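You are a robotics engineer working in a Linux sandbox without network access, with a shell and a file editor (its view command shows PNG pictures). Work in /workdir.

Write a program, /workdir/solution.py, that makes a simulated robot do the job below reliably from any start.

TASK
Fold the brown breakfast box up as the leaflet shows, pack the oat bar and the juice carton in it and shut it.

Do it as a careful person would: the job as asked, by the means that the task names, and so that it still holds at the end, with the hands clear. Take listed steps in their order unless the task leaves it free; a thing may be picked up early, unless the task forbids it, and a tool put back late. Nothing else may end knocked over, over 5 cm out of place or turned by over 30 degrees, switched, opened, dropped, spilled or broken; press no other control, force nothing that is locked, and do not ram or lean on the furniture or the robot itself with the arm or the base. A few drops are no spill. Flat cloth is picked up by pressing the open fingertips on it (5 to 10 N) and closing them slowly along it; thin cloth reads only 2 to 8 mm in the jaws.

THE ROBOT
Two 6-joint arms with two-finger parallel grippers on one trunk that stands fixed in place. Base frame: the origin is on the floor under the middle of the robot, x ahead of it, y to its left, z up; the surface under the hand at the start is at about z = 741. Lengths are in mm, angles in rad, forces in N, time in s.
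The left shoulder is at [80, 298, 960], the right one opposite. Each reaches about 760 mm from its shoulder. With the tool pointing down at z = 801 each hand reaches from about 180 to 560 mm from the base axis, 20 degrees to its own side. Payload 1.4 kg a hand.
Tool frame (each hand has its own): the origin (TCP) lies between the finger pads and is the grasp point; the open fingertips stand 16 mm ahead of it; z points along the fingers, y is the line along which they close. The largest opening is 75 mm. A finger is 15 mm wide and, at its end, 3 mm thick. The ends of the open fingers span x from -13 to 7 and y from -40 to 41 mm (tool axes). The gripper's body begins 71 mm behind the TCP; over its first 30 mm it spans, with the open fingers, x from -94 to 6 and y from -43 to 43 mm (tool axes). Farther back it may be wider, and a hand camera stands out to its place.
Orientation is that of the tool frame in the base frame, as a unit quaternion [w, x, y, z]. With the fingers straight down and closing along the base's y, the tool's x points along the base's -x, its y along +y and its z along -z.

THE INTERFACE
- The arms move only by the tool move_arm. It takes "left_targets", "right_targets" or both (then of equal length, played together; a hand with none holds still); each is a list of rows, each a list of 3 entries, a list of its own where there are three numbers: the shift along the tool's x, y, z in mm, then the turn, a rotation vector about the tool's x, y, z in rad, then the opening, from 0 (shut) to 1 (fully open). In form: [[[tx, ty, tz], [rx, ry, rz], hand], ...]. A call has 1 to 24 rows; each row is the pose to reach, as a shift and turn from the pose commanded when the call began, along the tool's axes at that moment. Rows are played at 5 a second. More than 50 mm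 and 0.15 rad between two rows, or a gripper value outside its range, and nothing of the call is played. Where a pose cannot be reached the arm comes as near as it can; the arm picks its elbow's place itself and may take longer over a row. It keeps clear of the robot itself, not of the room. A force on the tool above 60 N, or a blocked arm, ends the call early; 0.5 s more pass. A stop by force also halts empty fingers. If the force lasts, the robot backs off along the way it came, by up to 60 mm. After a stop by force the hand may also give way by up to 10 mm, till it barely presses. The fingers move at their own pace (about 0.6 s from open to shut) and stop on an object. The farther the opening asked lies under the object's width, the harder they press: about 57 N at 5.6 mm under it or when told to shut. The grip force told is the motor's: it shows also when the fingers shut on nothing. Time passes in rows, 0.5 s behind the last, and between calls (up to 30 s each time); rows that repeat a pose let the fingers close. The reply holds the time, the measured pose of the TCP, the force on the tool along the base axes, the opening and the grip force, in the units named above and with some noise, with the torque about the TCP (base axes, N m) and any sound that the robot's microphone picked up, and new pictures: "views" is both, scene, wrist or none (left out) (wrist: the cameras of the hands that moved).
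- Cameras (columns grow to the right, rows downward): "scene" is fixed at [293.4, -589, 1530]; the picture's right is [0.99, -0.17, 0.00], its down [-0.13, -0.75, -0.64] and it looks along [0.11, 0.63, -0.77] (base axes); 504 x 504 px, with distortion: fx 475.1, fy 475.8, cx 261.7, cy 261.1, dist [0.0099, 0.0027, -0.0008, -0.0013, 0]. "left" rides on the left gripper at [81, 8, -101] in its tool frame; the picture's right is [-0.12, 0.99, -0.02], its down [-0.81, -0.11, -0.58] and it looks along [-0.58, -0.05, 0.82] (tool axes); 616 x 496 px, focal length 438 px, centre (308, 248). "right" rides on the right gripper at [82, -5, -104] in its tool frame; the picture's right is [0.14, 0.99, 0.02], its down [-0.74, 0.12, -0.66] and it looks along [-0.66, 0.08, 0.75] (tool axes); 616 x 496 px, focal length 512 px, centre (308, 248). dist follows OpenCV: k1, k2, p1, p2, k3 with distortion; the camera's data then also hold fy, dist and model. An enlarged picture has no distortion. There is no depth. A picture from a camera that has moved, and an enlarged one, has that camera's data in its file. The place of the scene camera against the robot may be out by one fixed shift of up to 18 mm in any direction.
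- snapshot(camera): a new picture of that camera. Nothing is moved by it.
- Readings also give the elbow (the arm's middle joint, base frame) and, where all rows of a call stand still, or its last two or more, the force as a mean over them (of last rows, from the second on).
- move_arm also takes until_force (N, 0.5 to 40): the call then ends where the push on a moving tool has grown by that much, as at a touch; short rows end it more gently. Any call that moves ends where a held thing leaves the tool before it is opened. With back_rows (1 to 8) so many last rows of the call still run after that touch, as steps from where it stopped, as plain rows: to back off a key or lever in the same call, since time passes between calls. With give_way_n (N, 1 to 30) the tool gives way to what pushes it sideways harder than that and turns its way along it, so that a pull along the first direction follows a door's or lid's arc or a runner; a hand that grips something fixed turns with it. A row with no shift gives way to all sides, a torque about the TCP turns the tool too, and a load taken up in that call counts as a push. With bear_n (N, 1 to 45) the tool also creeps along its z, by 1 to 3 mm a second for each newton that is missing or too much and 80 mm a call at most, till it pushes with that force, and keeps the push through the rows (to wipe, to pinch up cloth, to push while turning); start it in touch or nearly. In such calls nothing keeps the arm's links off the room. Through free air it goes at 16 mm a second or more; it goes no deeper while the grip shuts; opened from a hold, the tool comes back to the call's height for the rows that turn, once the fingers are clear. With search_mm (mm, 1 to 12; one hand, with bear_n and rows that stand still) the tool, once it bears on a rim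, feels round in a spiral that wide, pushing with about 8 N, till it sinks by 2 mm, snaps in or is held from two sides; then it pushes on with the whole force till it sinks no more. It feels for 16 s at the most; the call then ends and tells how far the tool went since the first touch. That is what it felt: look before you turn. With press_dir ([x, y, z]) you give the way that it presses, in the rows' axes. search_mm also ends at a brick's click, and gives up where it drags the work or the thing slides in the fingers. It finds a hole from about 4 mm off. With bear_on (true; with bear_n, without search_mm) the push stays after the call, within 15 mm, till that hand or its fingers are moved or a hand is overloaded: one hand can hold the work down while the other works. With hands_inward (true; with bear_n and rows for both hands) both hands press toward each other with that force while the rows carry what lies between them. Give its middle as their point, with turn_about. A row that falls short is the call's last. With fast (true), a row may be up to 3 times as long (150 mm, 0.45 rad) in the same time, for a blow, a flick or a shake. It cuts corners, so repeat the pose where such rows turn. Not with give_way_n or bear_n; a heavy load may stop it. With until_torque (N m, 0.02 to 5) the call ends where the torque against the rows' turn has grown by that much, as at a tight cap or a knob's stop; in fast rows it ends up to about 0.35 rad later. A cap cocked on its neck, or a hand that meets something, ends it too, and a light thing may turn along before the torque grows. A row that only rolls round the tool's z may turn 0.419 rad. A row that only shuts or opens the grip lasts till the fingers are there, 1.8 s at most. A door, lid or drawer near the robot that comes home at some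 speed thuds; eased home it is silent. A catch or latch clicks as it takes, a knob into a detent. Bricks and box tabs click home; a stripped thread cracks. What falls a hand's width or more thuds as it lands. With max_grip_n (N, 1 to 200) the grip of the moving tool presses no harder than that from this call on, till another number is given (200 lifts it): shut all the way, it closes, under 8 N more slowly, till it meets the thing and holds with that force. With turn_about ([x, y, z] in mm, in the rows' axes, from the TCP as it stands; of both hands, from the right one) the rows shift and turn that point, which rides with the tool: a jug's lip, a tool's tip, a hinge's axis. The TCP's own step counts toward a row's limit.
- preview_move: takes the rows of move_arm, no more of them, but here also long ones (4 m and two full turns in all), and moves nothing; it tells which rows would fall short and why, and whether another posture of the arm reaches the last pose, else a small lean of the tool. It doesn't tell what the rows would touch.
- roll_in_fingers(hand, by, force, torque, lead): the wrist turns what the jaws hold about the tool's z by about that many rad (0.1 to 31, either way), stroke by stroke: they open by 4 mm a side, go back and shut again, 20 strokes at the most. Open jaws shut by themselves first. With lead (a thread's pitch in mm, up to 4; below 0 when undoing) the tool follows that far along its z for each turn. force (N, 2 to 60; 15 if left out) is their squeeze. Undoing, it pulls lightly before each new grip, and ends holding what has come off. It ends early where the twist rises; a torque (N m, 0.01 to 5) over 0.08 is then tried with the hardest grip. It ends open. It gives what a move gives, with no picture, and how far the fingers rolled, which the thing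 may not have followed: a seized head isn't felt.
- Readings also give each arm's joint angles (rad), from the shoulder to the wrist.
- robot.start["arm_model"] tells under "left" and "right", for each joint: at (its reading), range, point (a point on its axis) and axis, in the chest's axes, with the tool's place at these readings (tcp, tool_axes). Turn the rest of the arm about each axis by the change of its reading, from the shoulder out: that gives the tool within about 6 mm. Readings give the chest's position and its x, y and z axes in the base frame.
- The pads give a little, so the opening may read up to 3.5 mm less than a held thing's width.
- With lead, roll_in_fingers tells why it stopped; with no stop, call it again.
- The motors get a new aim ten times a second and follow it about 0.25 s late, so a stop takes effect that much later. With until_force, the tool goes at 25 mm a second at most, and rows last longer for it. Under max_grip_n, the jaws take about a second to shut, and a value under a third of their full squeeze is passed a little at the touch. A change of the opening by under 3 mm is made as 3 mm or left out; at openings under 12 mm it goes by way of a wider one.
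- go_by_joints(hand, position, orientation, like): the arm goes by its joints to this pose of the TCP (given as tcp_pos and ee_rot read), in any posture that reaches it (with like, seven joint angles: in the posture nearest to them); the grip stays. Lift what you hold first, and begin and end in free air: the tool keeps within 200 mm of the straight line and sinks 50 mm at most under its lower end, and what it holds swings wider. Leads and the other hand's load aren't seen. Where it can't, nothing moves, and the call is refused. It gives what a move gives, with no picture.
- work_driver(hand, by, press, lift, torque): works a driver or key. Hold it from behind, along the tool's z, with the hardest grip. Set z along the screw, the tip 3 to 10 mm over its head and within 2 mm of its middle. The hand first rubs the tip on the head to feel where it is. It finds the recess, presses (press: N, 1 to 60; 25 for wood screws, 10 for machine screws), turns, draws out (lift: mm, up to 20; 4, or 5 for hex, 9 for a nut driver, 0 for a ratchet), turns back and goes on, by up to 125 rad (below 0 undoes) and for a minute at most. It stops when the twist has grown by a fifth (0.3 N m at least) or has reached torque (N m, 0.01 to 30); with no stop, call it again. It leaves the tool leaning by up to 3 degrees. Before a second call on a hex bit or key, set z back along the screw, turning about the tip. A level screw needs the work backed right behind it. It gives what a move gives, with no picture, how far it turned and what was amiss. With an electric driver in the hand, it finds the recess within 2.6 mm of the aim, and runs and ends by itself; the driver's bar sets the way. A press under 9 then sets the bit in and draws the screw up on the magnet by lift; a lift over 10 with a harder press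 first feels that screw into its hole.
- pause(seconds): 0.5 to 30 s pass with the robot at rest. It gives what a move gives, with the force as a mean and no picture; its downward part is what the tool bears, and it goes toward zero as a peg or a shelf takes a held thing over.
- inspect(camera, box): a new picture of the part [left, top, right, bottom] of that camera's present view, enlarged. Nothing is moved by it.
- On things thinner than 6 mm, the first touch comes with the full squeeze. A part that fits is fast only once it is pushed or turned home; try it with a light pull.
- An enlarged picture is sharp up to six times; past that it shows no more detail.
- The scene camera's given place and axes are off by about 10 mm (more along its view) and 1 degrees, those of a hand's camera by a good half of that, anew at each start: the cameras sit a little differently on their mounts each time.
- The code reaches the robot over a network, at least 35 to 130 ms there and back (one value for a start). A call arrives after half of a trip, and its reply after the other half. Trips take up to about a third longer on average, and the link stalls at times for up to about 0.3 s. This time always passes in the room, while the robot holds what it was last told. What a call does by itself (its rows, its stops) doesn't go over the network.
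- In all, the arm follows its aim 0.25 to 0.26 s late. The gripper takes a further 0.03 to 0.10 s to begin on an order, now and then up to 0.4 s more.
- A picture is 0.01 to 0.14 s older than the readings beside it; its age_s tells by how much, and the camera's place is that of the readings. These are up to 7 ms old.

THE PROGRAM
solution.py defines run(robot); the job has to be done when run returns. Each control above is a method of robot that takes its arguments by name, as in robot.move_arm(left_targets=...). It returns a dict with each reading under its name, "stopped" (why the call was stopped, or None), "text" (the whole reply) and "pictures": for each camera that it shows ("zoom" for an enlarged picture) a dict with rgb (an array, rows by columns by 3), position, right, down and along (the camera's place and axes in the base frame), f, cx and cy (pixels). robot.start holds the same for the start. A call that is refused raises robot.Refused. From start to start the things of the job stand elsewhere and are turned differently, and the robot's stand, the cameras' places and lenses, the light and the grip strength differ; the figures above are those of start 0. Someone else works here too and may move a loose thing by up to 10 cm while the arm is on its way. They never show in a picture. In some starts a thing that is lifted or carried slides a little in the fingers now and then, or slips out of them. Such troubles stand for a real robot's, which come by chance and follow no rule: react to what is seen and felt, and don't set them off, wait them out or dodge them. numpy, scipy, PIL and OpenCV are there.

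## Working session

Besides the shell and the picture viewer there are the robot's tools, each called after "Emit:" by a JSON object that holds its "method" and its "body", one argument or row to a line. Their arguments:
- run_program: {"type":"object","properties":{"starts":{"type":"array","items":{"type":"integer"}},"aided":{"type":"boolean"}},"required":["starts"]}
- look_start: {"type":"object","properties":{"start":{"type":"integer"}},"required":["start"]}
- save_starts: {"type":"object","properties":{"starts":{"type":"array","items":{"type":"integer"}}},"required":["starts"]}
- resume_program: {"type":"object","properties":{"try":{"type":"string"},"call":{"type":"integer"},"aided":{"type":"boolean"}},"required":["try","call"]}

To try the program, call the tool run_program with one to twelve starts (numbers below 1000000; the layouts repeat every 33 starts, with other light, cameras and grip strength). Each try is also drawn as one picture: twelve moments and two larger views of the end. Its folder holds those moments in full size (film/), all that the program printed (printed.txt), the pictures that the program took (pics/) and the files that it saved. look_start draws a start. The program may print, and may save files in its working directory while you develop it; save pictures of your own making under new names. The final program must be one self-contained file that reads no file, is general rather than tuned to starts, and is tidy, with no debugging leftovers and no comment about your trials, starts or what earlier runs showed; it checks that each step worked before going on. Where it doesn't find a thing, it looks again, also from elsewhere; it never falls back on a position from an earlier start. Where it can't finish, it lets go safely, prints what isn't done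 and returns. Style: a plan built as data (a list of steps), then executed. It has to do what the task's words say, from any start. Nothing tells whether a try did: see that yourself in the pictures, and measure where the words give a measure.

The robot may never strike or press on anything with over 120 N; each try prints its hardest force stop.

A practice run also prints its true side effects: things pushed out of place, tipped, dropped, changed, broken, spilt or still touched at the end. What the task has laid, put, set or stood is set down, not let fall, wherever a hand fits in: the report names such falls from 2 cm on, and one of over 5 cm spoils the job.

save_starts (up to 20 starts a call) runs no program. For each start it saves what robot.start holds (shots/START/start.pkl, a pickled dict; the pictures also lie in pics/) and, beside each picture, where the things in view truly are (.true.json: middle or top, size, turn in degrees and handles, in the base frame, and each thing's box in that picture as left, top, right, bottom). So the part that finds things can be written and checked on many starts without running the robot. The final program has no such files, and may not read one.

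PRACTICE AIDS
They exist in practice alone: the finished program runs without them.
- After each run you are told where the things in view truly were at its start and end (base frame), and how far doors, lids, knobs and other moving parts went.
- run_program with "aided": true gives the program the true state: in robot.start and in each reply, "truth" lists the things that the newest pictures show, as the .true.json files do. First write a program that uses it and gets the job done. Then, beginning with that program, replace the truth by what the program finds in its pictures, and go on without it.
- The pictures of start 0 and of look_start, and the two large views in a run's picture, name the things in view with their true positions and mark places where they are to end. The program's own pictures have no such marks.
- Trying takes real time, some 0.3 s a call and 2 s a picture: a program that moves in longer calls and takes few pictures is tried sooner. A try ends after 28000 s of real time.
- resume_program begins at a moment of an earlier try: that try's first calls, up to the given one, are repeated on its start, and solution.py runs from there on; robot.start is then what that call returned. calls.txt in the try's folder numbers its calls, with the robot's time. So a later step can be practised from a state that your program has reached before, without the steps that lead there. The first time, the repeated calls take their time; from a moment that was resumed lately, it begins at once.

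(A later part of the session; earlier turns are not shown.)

View /workdir/w/m.png

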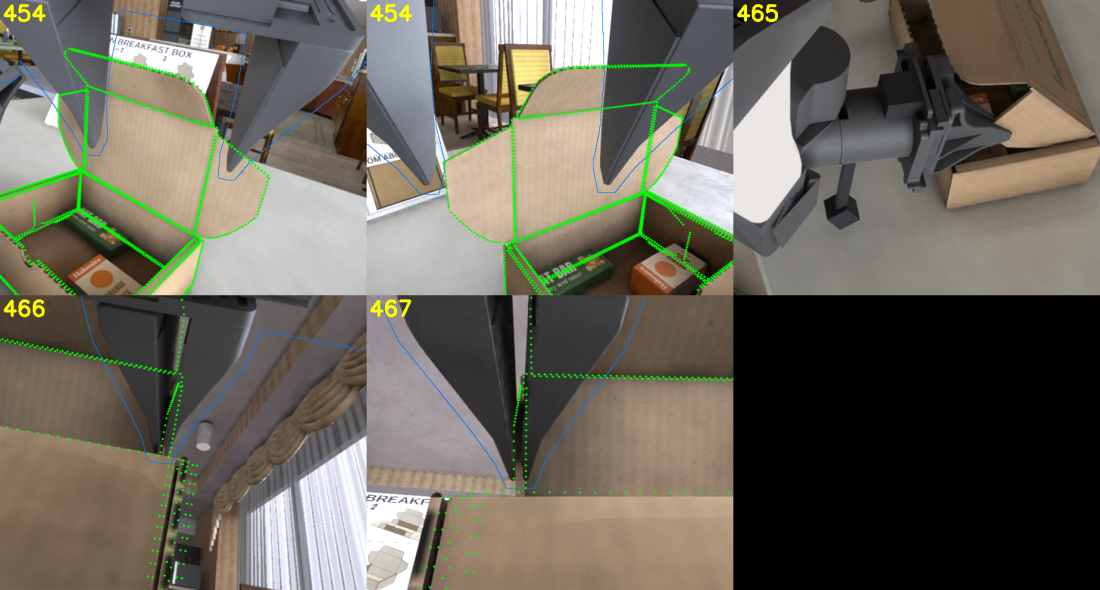

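```bash
cd /workdir && wc -l src/*.py && cat src/a_geom.py src/b_box.py src/c_arm.py
```

```text
  123 src/a_geom.py
   94 src/b_box.py
  347 src/c_arm.py
  356 src/d_see.py
   84 src/e_items.py
  143 src/f_job.py
  227 src/g_prepare.py
  153 src/h_walls.py
  114 src/i_sides.py
   50 src/j_pack.py
  217 src/k_lid.py
   61 src/z_plan.py
 1969 total
"""Folds the breakfast box, packs the oat bar and the juice carton in it and shuts it.

Lengths are in mm, forces in N, joint angles in rad and all other angles in degrees. Poses are
4 x 4 matrices. The box frame has its origin on the table under the middle of the box's floor,
X toward its right wall, Y toward its lid and Z up. `side` is +1 for right and -1 for left.
"""
import copy
import itertools
import re
from collections import namedtuple
from contextlib import suppress

import cv2
import numpy as np
from numpy.linalg import inv, norm
from scipy.optimize import least_squares
from scipy.spatial.transform import Rotation


class Trouble(Exception):
    """A step cannot be carried out as planned."""


class Slip(Trouble):
    """What was between the fingers has left them."""


# ---------------------------------------------------------------------------------- geometry

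def sin(degrees):
    return np.sin(np.radians(degrees))


def cos(degrees):
    return np.cos(np.radians(degrees))


def wrap(degrees, period=360):
    return (degrees + period / 2) % period - period / 2


def unit(vectors):
    return vectors / (norm(vectors, axis=-1, keepdims=True) + 1e-12)


def shift(x=0., y=0., z=0.):
    pose = np.eye(4)
    pose[:3, 3] = x, y, z
    return pose


def spin(axis, radians):
    """Turns about the x, y or z axis (0, 1, 2), one for each angle given."""
    pose = np.empty(np.shape(radians) + (4, 4))
    pose[...] = np.eye(4)
    i, j = (axis + 1) % 3, (axis + 2) % 3
    pose[..., i, i] = pose[..., j, j] = np.cos(radians)
    pose[..., j, i] = np.sin(radians)
    pose[..., i, j] = -pose[..., j, i]
    return pose


def rx(degrees):
    return spin(0, np.radians(degrees))


def ry(degrees):
    return spin(1, np.radians(degrees))


def rz(degrees):
    return spin(2, np.radians(degrees))


def turn(vector):
    pose = np.eye(4)
    pose[:3, :3] = cv2.Rodrigues(np.array(vector, float))[0]
    return pose


def about(point, rotation):
    return shift(*point) @ rotation @ inv(shift(*point))


def rotvec(pose):
    return Rotation.from_matrix(pose[:3, :3]).as_rotvec()


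def heading(pose):
    return np.degrees(np.arctan2(pose[1, 0], pose[0, 0]))


def apply(pose, points):
    return np.asarray(points, float) @ pose[:3, :3].T + pose[:3, 3]


def blend(start, end, share):
    pose = start @ turn(share * rotvec(inv(start) @ end))
    pose[:3, 3] += share * (end[:3, 3] - start[:3, 3])
    return pose


def apart(first, second):
    """The distance (mm) and the turn (degrees) between two poses."""
    return norm(first[:3, 3] - second[:3, 3]), np.degrees(norm(rotvec(inv(first) @ second)))


X, Y, Z = np.eye(3)
BASE = np.eye(4)
DOWN = np.diag([-1., 1, -1, 1])


def aim(camera_side, lean_toward=0, lean=0):
    """A hand pointing down with its camera toward one bearing, its wrist leaning toward another."""
    return rz(lean_toward) @ ry(lean) @ rz(camera_side + 180 - lean_toward) @ DOWN


def mirrored(side, pose):
    """A right hand's pose in the box frame, or for the left side its mirror image."""
    return np.diag([side, 1, 1, 1]) @ pose @ np.diag([1, side, 1, 1])


Block = namedtuple("Block", "pose half")


# ----------------------------------------------------------------------------------- the box

THICK = 3.
NAMES = {1: "right", -1: "left"}
Panel = namedtuple("Panel", "parent outward hinge outline")


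def rectangle(x0, x1, y0, y1):
    return np.array([(x0, y0), (x1, y0), (x1, y1), (x0, y1)], float)


def die_cut():
    """The panels of the flat blank, each after the one that it hangs on."""
    def symmetric(half):
        return half + [(-x, y) for x, y in half[::-1]]

    front = symmetric([(105, -66.5), (105, -135.3), (10.8, -135.3), (9.4, -130), (4.5, -125.2)])
    flap = symmetric([(92.3, 265.3), (92.3, 306), (90.8, 314), (86, 322), (78.5, 326.7), (69.5, 328.4)])
    ear = np.array([(105, 70), (163, 70), (167, 73.8), (167, 117.5), (142, 130.6), (105, 133.2)])
    inner = [(184.1, 63.3), (250.3, 60.6), (250.3, 48.6), (253.3, 46), (253.3, 24), (250.3, 21.7)]
    inner = np.array(inner + [(x, -y) for x, y in inner[::-1]])
    wing = np.array([(97, 138.6), (107, 139.8), (116.5, 144.2), (125, 150.5), (137, 163.3),
                     (148.5, 179), (156.8, 194), (156.8, 237.3), (97, 259)])
    rows = [("floor", None, (0, 0), 0, rectangle(-108.3, 108.3, -66.5, 66.5)),
            ("front wall", "floor", (0, -1), 66.5, front),
            ("back wall", "floor", (0, 1), 66.5, rectangle(-105, 105, 66.5, 135.8)),
            ("lid", "back wall", (0, 1), 135.8, rectangle(-97, 97, 135.8, 265.3)),
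            ("flap", "lid", (0, 1), 265.3, flap)]
    for side, name in NAMES.items():
        out, flip = (side, 0), (side, 1)
        rows += [(f"{name} front ear", "front wall", out, 105, ear * (side, -1)),
                 (f"{name} back ear", "back wall", out, 105, ear * flip),
                 (f"{name} outer wall", "floor", out, 108.3, rectangle(108.3, 177.4, -67.8, 67.8) * flip),
                 (f"{name} wall top", f"{name} outer wall", out, 177.4, rectangle(177.4, 184.1, -63.6, 63.6) * flip),
                 (f"{name} inner wall", f"{name} wall top", out, 184.1, inner * flip),
                 (f"{name} wing", "lid", out, 96.8, wing * flip)]
    panels = {}
    for name, parent, outward, hinge, outline in rows:
        outline = np.array(outline, float)
        anticlockwise = cv2.contourArea(outline.astype("f"), True) > 0
        panels[name] = Panel(parent, np.array([*outward, 0.]), hinge, outline if anticlockwise else outline[::-1])
    return panels


PANELS = die_cut()
CREASES = list(PANELS)[1:]


def crease(name):
    """A point on a panel's crease and the axis that it folds about, in the flat blank."""
    outward = PANELS[name].outward
    return outward * PANELS[name].hinge + (0, 0, THICK / 2), np.array([outward[1], -outward[0], 0])


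def folded(angles):
    """For each panel, the pose that takes it from the flat blank to its folded place."""
    poses = {"floor": np.eye(4)}
    for name in CREASES:
        poses[name] = poses[PANELS[name].parent]
        if angles.get(name):
            point, axis = crease(name)
            fold = turn(axis * np.radians(angles[name]))
            fold[:3, 3] = point - fold[:3, :3] @ point
            poses[name] = poses[name] @ fold
    return poses


def swung(name, *angles):
    """The same for one panel, given the angles of the creases from the floor out to it."""
    return folded(dict(zip([other for other in CREASES if hangs_on(name, other)], angles)))[name]


def hangs_on(name, other):
    return name is not None and (name == other or hangs_on(PANELS[name].parent, other))


class Box:
    """Where the box is believed to be, and how far each crease is believed to be folded."""

    def __init__(self, pose, angles=None):
        self.pose = pose
        self.angles = {**dict.fromkeys(CREASES, 0.), **(angles or {})}

    def panels(self):
        return {name: self.pose @ pose for name, pose in folded(self.angles).items()}

    def blocks(self):
        blocks = []
        for name, pose in self.panels().items():
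            low, high = PANELS[name].outline.min(0), PANELS[name].outline.max(0)
            blocks.append(Block(pose @ shift(*(low + high) / 2, THICK / 2), np.r_[(high - low) / 2, THICK / 2]))
        return blocks


# ---------------------------------------------------------------------------------- the arms

FULL = 75.
TIP = shift(0.5, 0, 14)
TOOL = shift(-44, 0, -166.3) @ DOWN
LOWEST = np.array([-2.583, -1.536, .035, -1.536, .035, -2.059])
HIGHEST = np.array([3.019, 2.059, 3.054, 1.536, 3.107, 2.059])
STIFFNESS = np.array([80, 80, 80, 10, 10, 10.])               # N m per rad
FRICTION = np.array([6, 7.6, 6.8, 20, 19, 20]) / 1e3          # rad that a moving joint trails
LOAD_FRICTION = np.array([0, 2.15, 2.15, 10, 12, 0]) / 1e3    # the same, per N m of load
FLEX = np.array([1, 1.2, 0, 6, 6, 6]) / 1e3                   # rad per N m that the motor doesn't read
PLAY = np.array([2.8, 2.8, 2.8, 6.5, 6.5, 6.5]) / 1e3         # rad of backlash to either side
MASSES = [(1, (0, 0, 132), 1.5), (2, (122, 0, 50), 1.), (3, (0, 0, -50), .5), (4, (0, 0, -35), .4),
          (5, (0, 0, -75), .7)]
SLACK = .15
TRUNK = Block(shift(58, 0, 830), np.array([100, 360, 45]))

# Balls that cover an arm: link, x, y, z, radius, and which way the ball moves as the jaws open.
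BALLS = np.array(
    [(1, 0, 0, z, 44, 0) for z in (130, 200, 264)]
    + [(2, x, 0, 60, r, 0) for x, r in ((30, 36), (80, 35), (125, 35), (165, 35), (205, 42), (248, 48))]
    + [(3, 44, 0, -36, 37, 0), (3, 71, 0, -76, 38, 0), (4, 5, 0, 0, 37, 0)]
    + [(6, -43, 0, -145, 33, 0), (6, -44, 0, -110, 32, 0)]
    + [(6, x, y, -86, 15, 0) for x in (-82, -45, -8) for y in (-30, 30)]
    + [(6, x, 0, z, r, 0) for x, z, r in ((25, -108, 9), (45, -110, 8), (65, -114, 8), (90, -118, 17))]
    + [(6, x, y * jaw, z, r, jaw) for jaw in (-1, 1) for x, y, z, r in
       ((0, 1, 9, 5), (-3, 2, -5, 6), (-10, 4, -22, 10), (-3, 10, -52, 12), (-40, 8, -50, 12), (-82, 12, -65, 10))],
    float)


class Arm:
    """Kinematics of one arm, its calibration, and what it was last told."""

    def __init__(self, side, reply):
        self.side, self.name = side, NAMES[side]
        self.shoulder = np.array([60, -300 * side, 960.])
        self.joints = [(shift(*self.shoulder), 2, side, 0), (shift(20), 1, 1, 0), (shift(z=264), 1, 1, np.pi / 2),
                       (shift(245, 0, 60), 1, 1, np.pi / 2), (shift(z=-74), 0, -side, np.pi / 2),
                       (np.eye(4), 2, -side, 0)]
        self.set_errors(np.zeros(23))
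        self.friction, self.sag = np.ones(6), np.zeros(6)
        self.read(reply)
        self.command, self.wanted = self.q.copy(), self.q.copy()
        self.motion, self.trim, self.wrench = np.zeros(6), np.zeros(6), np.zeros(6)
        self.goal, self.opening = self.tip(), FULL
        self.in_step = False

    def set_errors(self, errors):
        """Takes the errors of the shoulder's place, the camera's mount, the joints' zeros, flex and play."""
        self.errors = errors
        self.base = shift(*errors[3:6]) @ about(self.shoulder, turn((errors[:3] + (0, -16, 0)) / 1e3))
        self.mount = shift(*errors[9:12]) @ turn(errors[6:9] / 1e3)
        self.zeros = errors[12:18] / 1e3
        self.flex = FLEX + np.r_[0, errors[[18, 19, 20, 20, 20]]] / 1e3
        self.play = PLAY + np.repeat(errors[21:], 3) / 1e3

    def read(self, reply):
        pose = shift(*reply[f"{self.name}_tcp_pos"])
        pose[:3, :3] = Rotation.from_quat(np.roll(reply[f"{self.name}_ee_rot"], -1)).as_matrix()
        q = self.inverse(pose)
        self.q = np.delete(reply[f"{self.name}_joint angles"], 2) if q is None else q
        self.width = reply[f"{self.name}_opening"]

    def frames(self, q):
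        """The poses of the six links and the tool, for one set of joint angles or many."""
        pose, frames = np.eye(4), []
        for (offset, axis, sign, zero), angle in zip(self.joints, np.transpose(q)):
            pose = pose @ offset @ spin(axis, sign * (angle - zero))
            frames.append(pose)
        return np.stack(frames + [pose @ TOOL], -3)

    def tool(self, q):
        return self.frames(q)[-1]

    def inverse(self, tool):
        wrist = tool @ inv(TOOL)
        x, y, z = wrist[:3, 3] - self.shoulder
        bearing = np.arctan2(y, x)
        rest = spin(2, -bearing) @ wrist
        pitch, roll = np.arctan2(rest[0, 2], rest[2, 2]), np.arctan2(rest[1, 0], rest[1, 1])
        out, up = np.hypot(x, y) - 20 + 74 * np.sin(pitch), z + 74 * np.cos(pitch)
        upper, fore = 264, np.hypot(245, 60)
        bend = (out ** 2 + up ** 2 - upper ** 2 - fore ** 2) / (2 * upper * fore)
        if abs(bend) > 1:
            return None
        lift = np.arctan2(out, up) - np.arctan2(fore * np.sqrt(1 - bend ** 2), upper + fore * bend)
        elbow = np.arccos(bend) + np.arctan2(60, 245)
        return np.array([self.side * bearing, lift, elbow, pitch + np.pi - lift - elbow,
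                         np.pi / 2 + self.side * np.arcsin(np.clip(rest[1, 2], -1, 1)), -self.side * roll])

    def statics(self, q):
        """The torques of gravity on the joints, and the Jacobian (m, rad) of the fingertips."""
        frames = self.frames(q)
        axes = np.array([sign * frame[:3, axis] for (_, axis, sign, _), frame in zip(self.joints, frames)])
        origins, gravity = frames[:6, :3, 3], np.zeros(6)
        for link, centre, mass in MASSES:
            lever = apply(frames[link], centre) - origins
            gravity[:link + 1] += (9.81e-3 * mass * (lever[:, 0] * axes[:, 1] - lever[:, 1] * axes[:, 0]))[:link + 1]
        return gravity, np.hstack([np.cross(axes, (frames[6] @ TIP)[:3, 3] - origins) / 1e3, axes]).T

    def true_joints(self, q, motion=0, wrench=np.zeros(6)):
        gravity, jacobian = self.statics(q)
        load = gravity - jacobian.T @ wrench
        return q + self.zeros + self.flex * load + self.play * np.clip(load / .25 - motion, -1, 1)

    def tip(self):
        """Where the middle between the fingertips truly is."""
        return self.base @ self.tool(self.true_joints(self.q, self.motion, self.wrench)) @ TIP

    def solve(self, tip, slack=0.):
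        """The joint readings that put the fingertips at a pose, or None if it is out of reach.

        A wrist joint at its end may leave the hand's turn short by `slack` rad.
        """
        exact = self.inverse(inv(self.base) @ tip @ inv(TIP))
        if exact is None:
            return None
        exact = 2 * exact - self.true_joints(exact)
        q = exact.clip(LOWEST + .07, HIGHEST - .07)
        if (abs(q - exact) > np.repeat((0, slack), 3)).any():
            return None
        for _ in range(2 * int((q != exact).any())):
            lack = ((self.tool(exact) - self.tool(q)) @ TIP)[:3, 3]
            q[:3] += np.linalg.solve(self.statics(q)[1][:3, :3], lack / 1e3)
        return q

    def order(self, q, wrench):
        """The command that brings the soft joints to q while the hand exerts a wrench."""
        self.motion = np.clip(self.motion + (q - self.wanted) / .002, -1, 1)
        self.wanted, self.wrench = q, wrench
        gravity, jacobian = self.statics(q)
        torque = jacobian.T @ wrench
        lead = self.motion * self.friction * (FRICTION + LOAD_FRICTION * abs(gravity - torque))
        lead += self.true_joints(q) - self.true_joints(q, self.motion, wrench)
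        return np.clip(q + lead + (torque - self.sag * gravity) / STIFFNESS + self.trim, LOWEST + .04, HIGHEST - .04)

    def lack(self):
        """What the joints still lack of the posture that is wanted."""
        return self.true_joints(self.wanted) - self.true_joints(self.q, self.motion, self.wrench)

    def off_goal(self):
        return apart(self.tip(), self.goal)[0]

    def insist(self, share=.7):
        """Makes the next commands lead by more, where something holds the hand back."""
        self.trim = np.clip(self.trim + share * self.lack(), -.12, .12)

    def learn_lag(self, views):
        """Learns each joint's friction and sag from how far it lagged its command in some views."""
        lags = np.array([view.command - view.q for view in views])
        gravity = np.array([self.statics(view.q)[0] for view in views])
        rubs = np.array([view.motion for view in views]) * (FRICTION + LOAD_FRICTION * abs(gravity))
        for joint, noise in enumerate(FRICTION / 3):
            causes = np.c_[rubs[:, joint], -gravity[:, joint] / STIFFNESS[joint]] / noise
            rows, values = np.vstack([causes, np.diag([3, 25])]), np.r_[lags[:, joint] / noise, 3, 0]
            self.friction[joint], self.sag[joint] = np.linalg.lstsq(rows, values, rcond=None)[0]

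    def balls(self, q, opening):
        local = np.c_[BALLS[:, 1:4], np.ones(len(BALLS))]
        local[:, 1] += BALLS[:, 5] * opening / 2
        frames = self.base @ self.frames(q + self.zeros)
        return np.einsum("...kij,kj->...ki", frames[..., BALLS[:, 0].astype(int), :3, :], local)


class Router:
    """Finds a way through free air for one arm, by its joints."""

    def __init__(self, arm, other, blocks, opening):
        self.arm, self.opening = arm, opening
        self.other = other.balls(other.q, other.opening)
        self.to_block = inv(np.array([block.pose for block in [TRUNK] + blocks]))[:, :3]
        self.half = np.array([block.half for block in [TRUNK] + blocks])

    def gaps(self, q):
        """For each posture, the gap to each block and to the other arm."""
        balls, radii = self.arm.balls(q, self.opening), BALLS[:, 4]
        local = np.einsum("bij,nkj->nkbi", self.to_block[..., :3], balls[:, 6:]) + self.to_block[..., 3]
        blocks = (norm(np.maximum(abs(local) - self.half, 0), axis=-1) - radii[6:, None]).min(1)
        other = (norm(balls[:, :, None] - self.other, axis=-1) - radii[:, None] - radii).min((1, 2))
        return np.c_[blocks, other - 18]

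    def length(self, start, end):
        return norm(self.arm.balls(start, 0) - self.arm.balls(end, 0), axis=-1).max(-1)

    def route(self, start, end):
        """The postures to pass, ending with `end`. Near its ends the way may be as tight as they are."""
        ends = np.array([start, end])
        at_ends = self.gaps(ends) - 2

        def free(first, second, margin):
            q = np.linspace(first, second, int(self.length(first, second) / 14) + 3)
            allowed = [gap + .25 * self.length(q, posture)[:, None] for posture, gap in zip(ends, at_ends)]
            return (self.gaps(q) >= np.minimum(np.minimum(*allowed), margin)).all()

        if free(start, end, 22):
            return [end]
        random = np.random.default_rng(0)
        detours = [(out, -up, fold * up, 0, 0, 0) for out in (.25, 0, -.25, -.5) for up in (.05, .3, .6) for fold in (0, 1)]
        detours += list(random.normal(size=(30, 6)) * random.uniform(.1, .45, (30, 1)))
        vias = (np.linspace(start, end, 5)[:, None] + detours).reshape(-1, 6)
        vias = vias.clip(LOWEST + (1, .9, .45, .5, .25, .15), HIGHEST - (1, .3, .4, .1, .25, .15))
        vias = vias[self.gaps(vias).min(1) > 22]
        vias = vias[np.argsort(self.length(vias, start) + self.length(vias, end))]
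        for margin in (22, 10):
            after, before = [], []
            for via in vias:
                from_start, to_end = free(start, via, margin), free(via, end, margin)
                if from_start and to_end:
                    return [via, end]
                after += [via] * int(from_start)
                before += [via] * int(to_end)
            for first, second in itertools.product(after[:45:3], before[:45:3]):
                if free(first, second, margin):
                    return [first, second, end]
        raise Trouble(f"the {self.arm.name} arm finds no free way")


# A waypoint: the fingertips' pose, the opening, and the force and moment (N m) to exert there.
# A pose or an opening that is left out stays as it is.
At = namedtuple("At", "pose opening force moment", defaults=(None, None, (0, 0, 0), (0, 0, 0)))


class Rig:
    """Moves the arms along true poses, making up for their soft joints."""

    def __init__(self, robot):
        self.robot = robot
        self.arms = {side: Arm(side, robot.start) for side in NAMES}
        self.clicks = 0

    def call(self, control, **arguments):
        try:
            reply = getattr(self.robot, control)(**arguments)
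        except self.robot.Refused as refusal:
            raise Trouble(f"{control} was refused: {refusal}") from refusal
        if "left_tcp_pos" in reply:
            for arm in self.arms.values():
                arm.read(reply)
        self.clicks += sum(line.count("click") for line in reply["text"].splitlines() if line.startswith("heard"))
        return reply

    def play(self, rows, **options):
        """Sends {arm: [(joint command, opening), ...]} to the robot.

        The robot also stops where card merely slides off a finger. The rows then go on from there.
        """
        stops = 0
        while any(rows.values()):
            targets = {}
            for arm, steps in rows.items():
                start = inv(arm.tool(arm.command))
                moves = [(start @ arm.tool(q), opening) for q, opening in steps[:24]]
                targets[f"{arm.name}_targets"] = [[move[:3, 3].tolist(), rotvec(move).tolist(), opening / FULL]
                                                  for move, opening in moves]
            reply = self.call("move_arm", **targets, **options)
            reason = reply["stopped"] or "out of reach" in reply["text"] and "a pose was out of reach"
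            for arm, steps in rows.items():
                arm.command, arm.in_step = (arm.q, False) if reason else (steps[:24][-1][0], arm.in_step)
            if not reason:
                rows = {arm: steps[24:] for arm, steps in rows.items()}
                continue
            slid, stops = re.search(r"row (\d+).*held thing", reason), stops + 1
            rows = {arm: steps[int(slid[1]) - 1 if slid else 0:] for arm, steps in rows.items()}
            lost = any(arm.name in reason and steps[0][1] == 0 and not 1.3 < arm.width < 11 for arm, steps in rows.items())
            if not slid or lost or stops > 8:
                for arm in rows:
                    arm.wanted, arm.goal, arm.wrench, arm.trim = arm.q, arm.tip(), np.zeros(6), np.zeros(6)
                raise (Slip if slid else Trouble)(reason)
            lead_in = {arm: [] for arm in rows}
            self.extend(lead_in, {arm: steps[0][0] for arm, steps in rows.items()})
            rows = {arm: [(q, steps[0][1]) for q, _ in lead_in[arm]] + steps for arm, steps in rows.items()}

    @staticmethod
    def extend(rows, commands):
        """Adds one command for each arm to the rows, in as many rows as the robot needs for it."""
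        last = {arm: rows[arm][-1][0] if rows[arm] else arm.command for arm in rows}
        steps = np.array([apart(arm.tool(last[arm]), arm.tool(commands[arm])) for arm in rows])
        count = int((steps / (46, 8)).max()) + 1
        for arm in rows:
            rows[arm] += [(q, arm.opening) for q in np.linspace(last[arm], commands[arm], count + 1)[1:]]

    def move(self, paths, frame, speed=150, dwell=0, **options):
        """Takes arms together along straight lines through their waypoints, given in a frame."""
        rows = {arm: [] for arm in paths}
        for index in range(max(map(len, paths.values()))):
            legs, seconds = {}, 0
            for arm, path in paths.items():
                point = path[min(index, len(path) - 1)]
                point = point if isinstance(point, At) else At(point)
                goal = arm.goal if point.pose is None else frame @ point.pose
                wrench = np.r_[frame[:3, :3] @ point.force, frame[:3, :3] @ point.moment]
                arm.opening = arm.opening if point.opening is None else float(point.opening)
                legs[arm] = arm.goal, goal, arm.wrench, wrench
                distance, angle = apart(arm.goal, goal)
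                seconds = max(seconds, distance / speed, angle / 35, norm((wrench - arm.wrench)[:3]) / 20)
            for share in np.linspace(0, 1, max(1, int(np.ceil(5 * seconds - .01))) + 1)[1:]:
                commands = {}
                for arm, (start, goal, before, after) in legs.items():
                    arm.goal = blend(start, goal, share)
                    q = arm.solve(arm.goal, SLACK)
                    if q is None:
                        raise Trouble(f"the {arm.name} arm cannot reach {arm.goal[:3, 3].round()}")
                    commands[arm] = arm.order(q, before + share * (after - before))
                self.extend(rows, commands)
        self.play({arm: steps + steps[-1:] * dwell for arm, steps in rows.items()}, **options)

    def resume_step(self, arm):
        """Gives an arm in free air an absolute command, so that the relative ones add up again."""
        tool = arm.tool(arm.command)
        self.call("go_by_joints", hand=arm.name, position=tool[:3, 3].tolist(),
                  orientation=np.roll(Rotation.from_matrix(tool[:3, :3]).as_quat(), 1).tolist(),
                  like=np.insert(arm.command, 2, 0).tolist())
        arm.in_step = True

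    def travel(self, arm, tip, blocks, opening=None):
        """Takes an arm through free air to a pose, round the blocks and the other arm."""
        end = arm.solve(tip, SLACK)
        if end is None:
            raise Trouble(f"the {arm.name} arm cannot reach {tip[:3, 3].round()}")
        opening = arm.opening if opening is None else float(opening)
        router = Router(arm, self.arms[-arm.side], blocks, max(opening, arm.opening))
        route = router.route(arm.wanted, end)
        if not arm.in_step:
            self.resume_step(arm)
        rows, arm.opening, arm.goal, arm.trim = {arm: []}, opening, tip, np.zeros(6)
        for via in route:
            start = arm.wanted
            count = int(max(router.length(start, via) / 26, norm(via - start) / .1)) + 3
            for share in (1 - cos(np.linspace(0, 180, count)[1:])) / 2:
                self.extend(rows, {arm: arm.order(start + share * (via - start), np.zeros(6))})
        self.play({arm: rows[arm] + rows[arm][-1:]})

    def settle(self, arm):
        """Works off what a hand still lacks of its goal."""
        for _ in range(2):
            error = arm.lack()
            if arm.off_goal() < .8:
                return
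            off = abs(error) > np.array([1, 1, 1, 2, 2, 6]) * 1.2e-3
            onward = np.sign(error) * arm.motion > .9
            arm.motion = np.where(off, np.sign(error), arm.motion)
            fresh = np.where(onward, arm.command + error, arm.order(arm.wanted, arm.wrench))
            rows = {arm: []}
            self.extend(rows, {arm: np.where(off, fresh, arm.command)})
            self.play({arm: rows[arm] + rows[arm][-1:]})
```

```bash
cd /workdir && cat src/f_job.py src/h_walls.py src/i_sides.py
```

```text
# ----------------------------------------------------------------------------------- the job

ON_TABLE = (8, 8, 1, .3, .3, 2)  # how far a box that stands on the table may be off


class Job:
    """The robot, what it knows of the things, and the moves and looks that the steps are made of."""

    def __init__(self, robot):
        self.rig = Rig(robot)
        self.arms = self.rig.arms
        self.cameras = {side: Camera(arm, robot.start["pictures"][arm.name]) for side, arm in self.arms.items()}
        self.items = breakfast()
        self.box = None
        self.holder = None  # the side whose hand holds the box
        self.level = 755.  # the table is no higher than this, till it has been seen
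        self.far = 640.  # up to here the table is known to be free of the leaflet's stand

    def blocks(self):
        table = Block(shift(500, 0, self.level - 50), np.array([400, 900, 50]))
        stand = Block(shift(self.far + 20, 0, self.level) @ ry(20) @ shift(50, 0, 200), np.array([50, 450, 200]))
        things = [item.block() for item in self.items.values() if item.pose is not None]
        return [table, stand] + things + (self.box.blocks() if self.box else [])

    def stand_at(self, x, y, angle):
        return shift(x, y, self.level) @ rz(angle)

    def bearing(self, side, point):
        """The direction from a point to an arm's shoulder."""
        x, y = self.arms[side].shoulder[:2] - point[:2]
        return np.degrees(np.arctan2(y, x))

    def fly(self, side, pose, opening=None):
        self.rig.travel(self.arms[side], pose, self.blocks(), opening)

    def reach(self, side, pose, opening=None):
        """Goes through free air to a pose in the box frame."""
        self.fly(side, self.box.pose @ pose, opening)

    def rest(self, side):
        self.fly(side, shift(290, -390 * side, 950) @ aim(180), FULL)

    def go(self, side, *path, **options):
        """Goes straight through waypoints in the box frame."""
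        self.together({side: path}, **options)

    def together(self, paths, frame=None, **options):
        frame = self.box.pose if frame is None else frame
        self.rig.move({self.arms[side]: path for side, path in paths.items()}, frame, **options)

    def pinch(self, *sides):
        """Shuts the fingers on card."""
        self.together({side: [At(opening=0)] for side in sides}, dwell=3, max_grip_n=200)
        self.check_pinch(*sides)

    def check_pinch(self, *sides):
        for side in sides:
            if self.arms[side].width < 1.3:
                raise Trouble(f"the {NAMES[side]} hand does not hold the card")

    def let_go(self, side, opening=25, back=70):
        """Unloads a hand, opens it and draws it back along its fingers."""
        self.go(side, At(), At(opening=opening), dwell=2)
        if self.holder == side:
            self.holder = None
        self.go(side, self.arms[side].goal @ shift(z=-back), frame=BASE, speed=80, max_grip_n=200)

    def view(self, side):
        name = NAMES[side]
        picture = self.rig.call("snapshot", camera=name)["pictures"][name]
        return View(self.cameras[side], picture, self.arms[-side])

    def face(self, side, point, swing=0, lean_toward=0, lean=0, distance=300):
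        """Aims a camera at a point, from as near to the given way as the arm can.

        The swing and the lean's direction count from the bearing of the shoulder.
        """
        arm, bearing = self.arms[side], self.bearing(side, point)
        router = Router(arm, self.arms[-side], self.blocks(), FULL)
        for ease, more in ((1, 0), (.85, 0), (.85, 10), (.6, 10), (.6, -15), (.4, 20), (0, 25), (0, 40)):
            orientation = aim(bearing + side * swing * ease, bearing + side * lean_toward * ease, lean + more)
            pose = self.cameras[side].tip_to_see(point, orientation, distance)
            q = arm.solve(pose)
            if q is not None and q[1] > -.4 and .45 < q[2] < 2.8 and router.gaps(q[None]).min() > 25:
                self.fly(side, pose, FULL)
                return True
        return False

    def look(self, side, point, creases=None, loose=ON_TABLE, **ways):
        """Finds the box anew, aiming a camera at a point of it. `creases` tells how far each may be off."""
        return self.refit(self.views_of(side, point, **ways), creases, loose)

    def refit(self, views, creases=None, loose=ON_TABLE):
        """Fits the box as it is believed to be, and tries other angles for the creases that are in doubt."""
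        def merit(fit):
            surprise = sum(abs(fit.box.angles[name] - self.box.angles[name]) / spread for name, spread in creases.items())
            return fit.agrees.sum() - .4 * (~fit.agrees).sum() - 1.2 * surprise

        creases = creases or {}
        fit = Fit(self.box, views, loose, creases)
        if fit.support() < .6:
            fit = max(fit, Fit(search(self.box, views), views, loose, creases), key=merit)
        for name, spread in creases.items():
            if spread > 5 and (fit.support(name) < .8 or fit.doubt(name) > 3):
                starts = [Box(fit.box.pose, {**fit.box.angles, name: self.box.angles[name] + step * spread})
                          for step in (-4.5, -3, -1.5, 1.5, 3, 4.5)]
                fit = max(fit, *(Fit(start, views, loose, creases) for start in starts), key=merit)
        return self.adopt(fit)

    def adopt(self, fit):
        if fit.support() < .5:
            raise Trouble("the box does not look as expected")
        self.box.pose = fit.box.pose
        self.box.angles.update(fit.box.angles)
        return fit

    def free_hands(self, keep=None):
        """Takes the hands, but for the one to keep, off whatever they touch."""
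        for side, arm in self.arms.items():
            arm.trim = np.zeros(6)
            if side == keep and arm.width > 1.3:
                self.go(side, At(force=-Z))
            elif self.box and arm.goal[2, 3] < self.level + 280:
                for back in (60, 25, 0):
                    with suppress(Trouble):
                        self.let_go(side, min(arm.width + 14, FULL), back)
                        break

    def recover(self, creases):
        """Gets ready to try a step again: frees the hands and sees how the box and some creases stand."""
        self.free_hands(self.holder)
        sides = [side for side in NAMES if side != self.holder]
        for side in sides:
            self.rest(side)
        if self.box:
            views = [view for side in sides for view in self.views_of(side, (40 * side, 0, 40))]
            self.refit(views, dict.fromkeys(creases, 15), (15, 15, 1, .5, .5, 5))

    def views_of(self, side, point, ways=((0, 0, 15), (55, 20, 15))):
        """Views of a point of the box from several ways."""
        return [self.view(side) for way in ways if self.face(side, apply(self.box.pose, point), *way)] or [self.view(side)]


# ------------------------------------------------------------------- the front and back walls

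def one_finger(point, orientation, toward, opening, force=(0, 0, 0)):
    """The waypoint that puts one fingertip at a point: of the two, the one that lies toward a direction."""
    jaw = np.sign(orientation[:3, 1] @ toward)
    return At(shift(*point) @ orientation @ shift(y=-jaw * opening / 2), opening, force)


def edge_grip(x, y, wrist, camera):
    """A pinch on the flat blank, with the wrist and the camera toward two bearings at right angles."""
    return shift(x, y, THICK / 2) @ aim(camera, wrist, 90)


def tilted(side, angle):
    """Lifts one side of the box by turning it about the floor's other side."""
    return about((-108 * side, 0, 0), ry(-angle * side))


def flick_ear(job, push):
    """Lifts the right back ear off the table, by pushing a fingertip on its edge and drawing it up."""
    def at(point, force=(0, 0, 0)):
        return one_finger(point, aim(-90, 0, 10), X, 50, force)

    edge = np.array([167, 96, 0.])
    job.reach(1, at(edge + (5, 0, 30)).pose, 50)
    job.go(1, at(edge + (5, 0, 6)), at(edge + 4 * X, -1.5 * Z), *[at(edge, (-push, 0, up)) for up in (-2.5, -1, 0, 1)],
           speed=30)
    folds = [swung("right back ear", 0, angle) for angle in (12, 24, 36, 48, 60)]
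    job.go(1, *[at(apply(fold, edge), fold[:3, :3] @ (-push, 0, 1)) for fold in folds],
           at(edge + (-15, 0, 55)), at(edge + (10, 0, 70)), speed=60)
    job.box.angles["right back ear"] = 20


def take_back_ear(job):
    """Pinches the right back ear while the left hand holds the blank down. Gives the grip on the flat wall."""
    ear, angles = "right back ear", job.box.angles
    pin = shift(-40, 15, THICK) @ aim(200, 200, 20)
    job.reach(-1, shift(z=25) @ pin, FULL)
    job.go(-1, pin, At(force=-4 * Z), speed=60)
    for push in (5.5, 7, 8.5, 6.5, 8):
        if angles[ear] < 14 and angles["back wall"] < 15:
            job.go(-1, At(force=-4 * push * Z))
            flick_ear(job, push)
            job.look(1, (110, 60, 0), {ear: 15}, ways=[(-50, 0, 25)])
    if angles[ear] < 14 and angles["back wall"] < 15:
        raise Trouble("the ear does not come off the table")

    orientation, wall = aim(-90, 0, 45) @ ry(16), swung("back wall", angles["back wall"])
    points = [((185, 103, 35), 36), ((180, 103, 7), 36), ((148, 103, 7), 36)]
    points += [(apply(swung(ear, 0, angle), (105 + out, 103, 0)), opening)
               for out, angle, opening in ((42, 25, 36), (38, 45, 30), (16, 45, 20), (16, 45, 12))]
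    path = [one_finger(point, orientation, X, opening) for point, opening in points]
    grip = shift(*apply(swung(ear, 0, 45), (121, 103, THICK / 2))) @ orientation
    job.reach(1, wall @ path[0].pose, 36)
    job.go(1, *path, At(grip, 0), frame=job.box.pose @ wall, speed=80, dwell=3)
    job.go(-1, At(), shift(z=40) @ pin)
    angles[ear] = 45
    job.check_pinch(1)
    return grip


def raise_back_wall(job):
    """The right hand draws the back wall up by its ear; the left takes it over and keeps it upright."""
    def hold(angle, out=0):
        return swung("back wall", angle) @ edge_grip(-93, 123, 148, 58) @ shift(z=-out)

    job.look(1, (60, 40, 0), {"back wall": 3, "right back ear": 3})
    grip = take_back_ear(job)
    job.reach(-1, shift(-260, -30, 110) @ aim(-110))
    job.go(1, *[swung("back wall", angle) @ grip for angle in np.linspace(job.box.angles["back wall"], 73, 7)])
    job.box.angles["back wall"], job.box.pose = 71, job.stand_at(360, -25, -81)
    job.go(1, swung("back wall", 73) @ grip, speed=60)
    job.look(-1, (-70, 60, 30), {"back wall": 6, "lid": 2}, loose=(12, 12, 2, 2, 1, 4))

    angle = job.box.angles["back wall"]
    job.reach(-1, hold(angle, 80), 40)
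    job.go(-1, hold(angle))
    job.pinch(-1)
    job.holder = -1
    job.let_go(1)
    job.together({-1: [hold(between) for between in np.linspace(angle, 94, 4)],
                  1: [shift(260, 0, 120) @ aim(-60, -20, 35)]})
    job.box.pose = job.stand_at(475, -15, -86)
    job.box.angles.update({"back wall": 94, "right back ear": 22})
    job.go(-1, hold(94), speed=50)
    job.arms[-1].insist(1)
    job.go(-1, hold(94), At(force=-Z))
    job.look(1, (60, 0, 30), {"back wall": 3, "right back ear": 8})
    if job.box.angles["back wall"] < 85:
        raise Trouble("the back wall is not upright")


def raise_front_wall(job):
    """The left hand tips the box, so that the right can pinch the front ear and draw the wall up by it."""
    def grip(wall, ear, out=0):
        return swung("right front ear", wall, ear) @ edge_grip(127, -102.5, -42, -132) @ shift(z=-out)

    held, tilt, start = inv(job.box.pose) @ job.arms[-1].goal, tilted(1, 8), job.box.angles["front wall"]
    if start > 35:
        return
    scoop = grip(start, 40)
    job.reach(1, tilt @ shift(60, 0, 30) @ scoop, 50)
    job.together({-1: [tilt @ held], 1: [At(), tilt @ shift(50, 0, -14) @ scoop]})
    job.go(1, tilt @ shift(8, 0, -14) @ scoop, At(tilt @ shift(z=-6) @ scoop, 24), At(tilt @ scoop, 0), speed=50, dwell=3)
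    job.together({-1: [At(held, force=-2 * Z)], 1: [grip(start, 52)]}, speed=60)
    job.check_pinch(1, -1)
    job.go(1, *[At(grip(wall, np.interp(wall, (0, 40, 80, 105), (52, 35, -10, -5))), force=-2 * Z)
                for wall in np.linspace(start, 105, 8)])
    job.go(1, grip(80, 0), grip(60, 5), speed=80)
    job.let_go(1)
    job.box.angles.update({"front wall": 52, "right front ear": 0})
    job.look(1, (60, -30, 30), {"front wall": 10, "right front ear": 12})
    if job.box.angles["front wall"] < 35:
        raise Trouble("the front wall did not come up")


def crease_front_wall(job):
    """Presses the front wall far over, so that it stands upright when it has sprung back."""
    def pose(y, z, lean):
        return shift(-35, y, z) @ ry(12) @ aim(0, -90, lean)

    def on_wall(angle):
        return pose(*apply(swung("front wall", angle), (0, -122.5, -1.5))[1:], np.interp(angle, (40, 140), (25, 12)))

    def push(angle):
        return np.interp(angle, (50, 90, 138, 142, 150), (0, 3.5, 6, 10, 20)) * apply(rx(-min(angle, 150)), Z)

    def press(angles, speed):
        job.together({1: [At(on_wall(angle), force=push(angle)) for angle in angles],
                      -1: [At(force=(0, min(0, .5 - push(angle) @ (0, 1, .4 * (angle > 90))), -1)) for angle in angles]},
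                     speed=speed)

    job.reach(1, pose(-135, 100, 15), 0)
    job.go(1, pose(-130, 25, 22))
    press((55, 65, 78, 90, 100, 110, 120, 130, 138), 60)
    press((142, 150, 160), 40)
    job.rig.call("pause", seconds=15)
    press((130, 115), 50)
    job.together({1: [on_wall(angle) for angle in (100, 85, 70, 60)] + [pose(-110, 120, 15)], -1: [At(force=-Z)]}, speed=50)
    job.box.angles.update({"front wall": 89, "right front ear": -14, "left front ear": -18})
    job.look(1, (60, -30, 30), {"front wall": 7, "right front ear": 10, "left front ear": 5, "back wall": 2})
    if job.box.angles["front wall"] < 72:
        raise Trouble("the front wall does not stay upright")


def lean_back_wall(job, angle):
    """Sets the back wall to an angle, if the left hand holds it."""
    if job.holder == -1:
        held = inv(job.box.pose) @ job.arms[-1].goal
        job.go(-1, At(swung("back wall", angle - job.box.angles["back wall"]) @ held, force=-3 * Z), speed=20, dwell=2)
        job.box.angles["back wall"] = angle


# ------------------------------------------------------------------- the ears and side walls

ENDS = {1: "back", -1: "front"}
# For the right hand, with the ear at 0, 45, 100 and 145 degrees: camera's side, way of the lean, lean.
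EAR_AIMS = {1: [(-115, -14, 54), (-115, -8, 49), (-130, -30, 47), (-135, -60, 42)],
            -1: [(-150, -75, 22), (-135, -37, 42), (-130, -20, 42), (-130, -10, 42)]}


def fold_ear(job, side, end):
    """Sweeps an ear far into the box with the shut fingers, so that it springs back to about square."""
    def at(angle, out=41, up=20):
        point = apply(swung(ear, angles[wall], angle), (side * (105 + out), end * (66.5 + up), -2.5))
        way = [np.interp(angle, (0, 45, 100, 145), column) for column in zip(*EAR_AIMS[end])]
        return shift(*point) @ mirrored(side, aim(*way))

    wall, ear, angles = f"{ENDS[end]} wall", f"{NAMES[side]} {ENDS[end]} ear", job.box.angles
    lean_back_wall(job, 86)  # keeps its ear off the floor and the lid's wing clear of the side wall
    start = angles[ear]
    if end > 0:
        approach = [at(start, 100, 70), at(start - 20, 95, 30), at(start - 35, 45)]
    else:
        approach = [at(start - 35, 55, 100), at(start - 35, 55)]
    job.reach(side, approach[0], 0)
    job.go(side, *approach)
    job.go(side, *map(at, np.linspace(start - 10, 147, 9)), speed=70)
    job.rig.call("pause", seconds=10)
    job.go(side, *map(at, np.linspace(130, 55, 5)), shift(45 * side, 0, 65) @ at(55), speed=80)
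    angles[ear] = 81
    job.look(side, (80 * side, 0, 30), {ear: 12, "front wall": 7, "back wall": 2})
    if angles[ear] < 55:
        raise Trouble("the ear does not stay folded")


def side_wall_finger(side, x, y, z, lean, back, opening, force=(0, 0, 0)):
    """A waypoint for the finger that faces the middle of the box, given as for the right hand."""
    at = one_finger((x, y, z), ry(lean) @ rx(back) @ aim(-90), -X, opening)
    return At(mirrored(side, at.pose), opening, np.multiply(force, (side, 1, 1)))


def roll_side_wall(job, side):
    """Scoops a side wall up, rolls its inner part over the ears and draws it in between the fingers."""
    def under(x, z, lean):
        return side_wall_finger(side, x, 0, z, lean, 25, 0)

    def raising(outer, inner, opening=0):
        fold = swung("right inner wall", outer, inner / 2, inner / 2)
        return side_wall_finger(side, *apply(fold, (224, 15, -1.5)), 56, 38, opening, outer / 55 * fold[:3, 2])

    def rolling(inner, lean, down):
        top = min(.85 * inner, 88)
        x, y, z = apply(swung("right inner wall", 90, top, inner - top), (231, 15, -1.5))
        return side_wall_finger(side, x, y, z, lean, 38, (107 - x) / cos(lean), (-2, 0, -down))

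    arm, held = job.arms[side], inv(job.box.pose) @ job.arms[-side].goal
    job.reach(side, under(275, 60, 45).pose, 0)
    job.together({-side: [tilted(side, 7) @ held], side: [At(), under(268, 10, 52)]})
    job.go(side, under(232, 10, 52), speed=60)
    job.together({-side: [At(tilted(side, -1) @ held, force=-6 * Z)], side: [under(225, 30, 55)]}, speed=60)
    job.go(side, raising(20, 35), raising(40, 30), raising(60, 20), raising(78, 12), raising(90, 15), speed=80)
    if arm.off_goal() > 18:
        job.go(side, raising(60, 0).pose, raising(25, 0).pose, speed=80)
        raise Trouble("the side wall does not come up")
    job.go(side, raising(90, 25, 30), raising(90, 32, 60), rolling(50, 48, 2.5), rolling(70, 34, 4),
           rolling(90, 18, 5), rolling(105, 8, 5), speed=60, dwell=1)
    angs(job, side)
    job.go(side, rolling(120, 4, 4), rolling(135, 0, 3), rolling(147, 0, 2), speed=40, dwell=1)
    angs(job, side)
    if arm.off_goal() > 18:
        raise Trouble("the inner wall does not roll in")
    job.go(side, *[side_wall_finger(side, x, 15, 27, 0, 38, 110 - x) for x in (80, 88, 96)], dwell=1)
    name = NAMES[side]
    job.box.angles.update({f"{name} {part}": 90 for part in ("outer wall", "wall top", "inner wall", "front ear", "back ear")})
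    job.box.angles["front wall"] = 88.5
    lean_back_wall(job, 88)
    seat_tabs(job, side)


def seat_tabs(job, side):
    """Presses the wall's top down with the palm while the fingers guide the tabs to their slots."""
    def at(z, opening, down=0):
        return At(mirrored(side, shift(104.5, 24, z) @ rx(46) @ aim(-90)), opening, -down * Z)

    clicks = job.rig.clicks
    job.go(side, At(opening=20), at(32, 20), at(21, 20), at(21, 20, 8), speed=25)
    for opening, push in ((7.5, 14), (6.5, 14), (8, 16), (5.5, 16), (7, 20), (4, 20), (0, 20), (8.5, 24), (7, 24), (6, 24)):
        job.go(side, at(21, opening, push - 4), *[at(21, opening, push)] * 10)
        job.go(side, at(21, 14, push), dwell=6)
        if job.rig.clicks >= clicks + 2:
            break
    job.go(side, at(21, None), at(21, 24), At(), at(110, 24), speed=80)
    job.look(side, (60 * side, 0, 30))
    if job.rig.clicks < clicks + 2:
        raise Trouble("the tabs did not click")


def hold_side_wall(job, side, x, y, angle):
    """Takes the box over by a finished side wall and sets it at a place."""
    grip = shift(105 * side, -5, 35) @ rx(39) @ aim(-90)
    if job.holder != side:
        job.reach(side, grip @ shift(z=-70), 30)
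        job.go(side, grip)
        job.pinch(side)
        if job.holder:
            job.let_go(-side, 30, 90)
        job.holder = side
    job.rest(-side)
    job.box.pose = job.stand_at(x, y, angle)
    job.go(side, At(grip, force=-2 * Z), At(), At(), At(opening=22), speed=40, dwell=2)
    job.rig.settle(job.arms[side])
    job.pinch(side)
    job.go(side, At(force=-2 * Z))
    job.look(-side, (-70 * side, 0, 30), {"back wall": 2})
```

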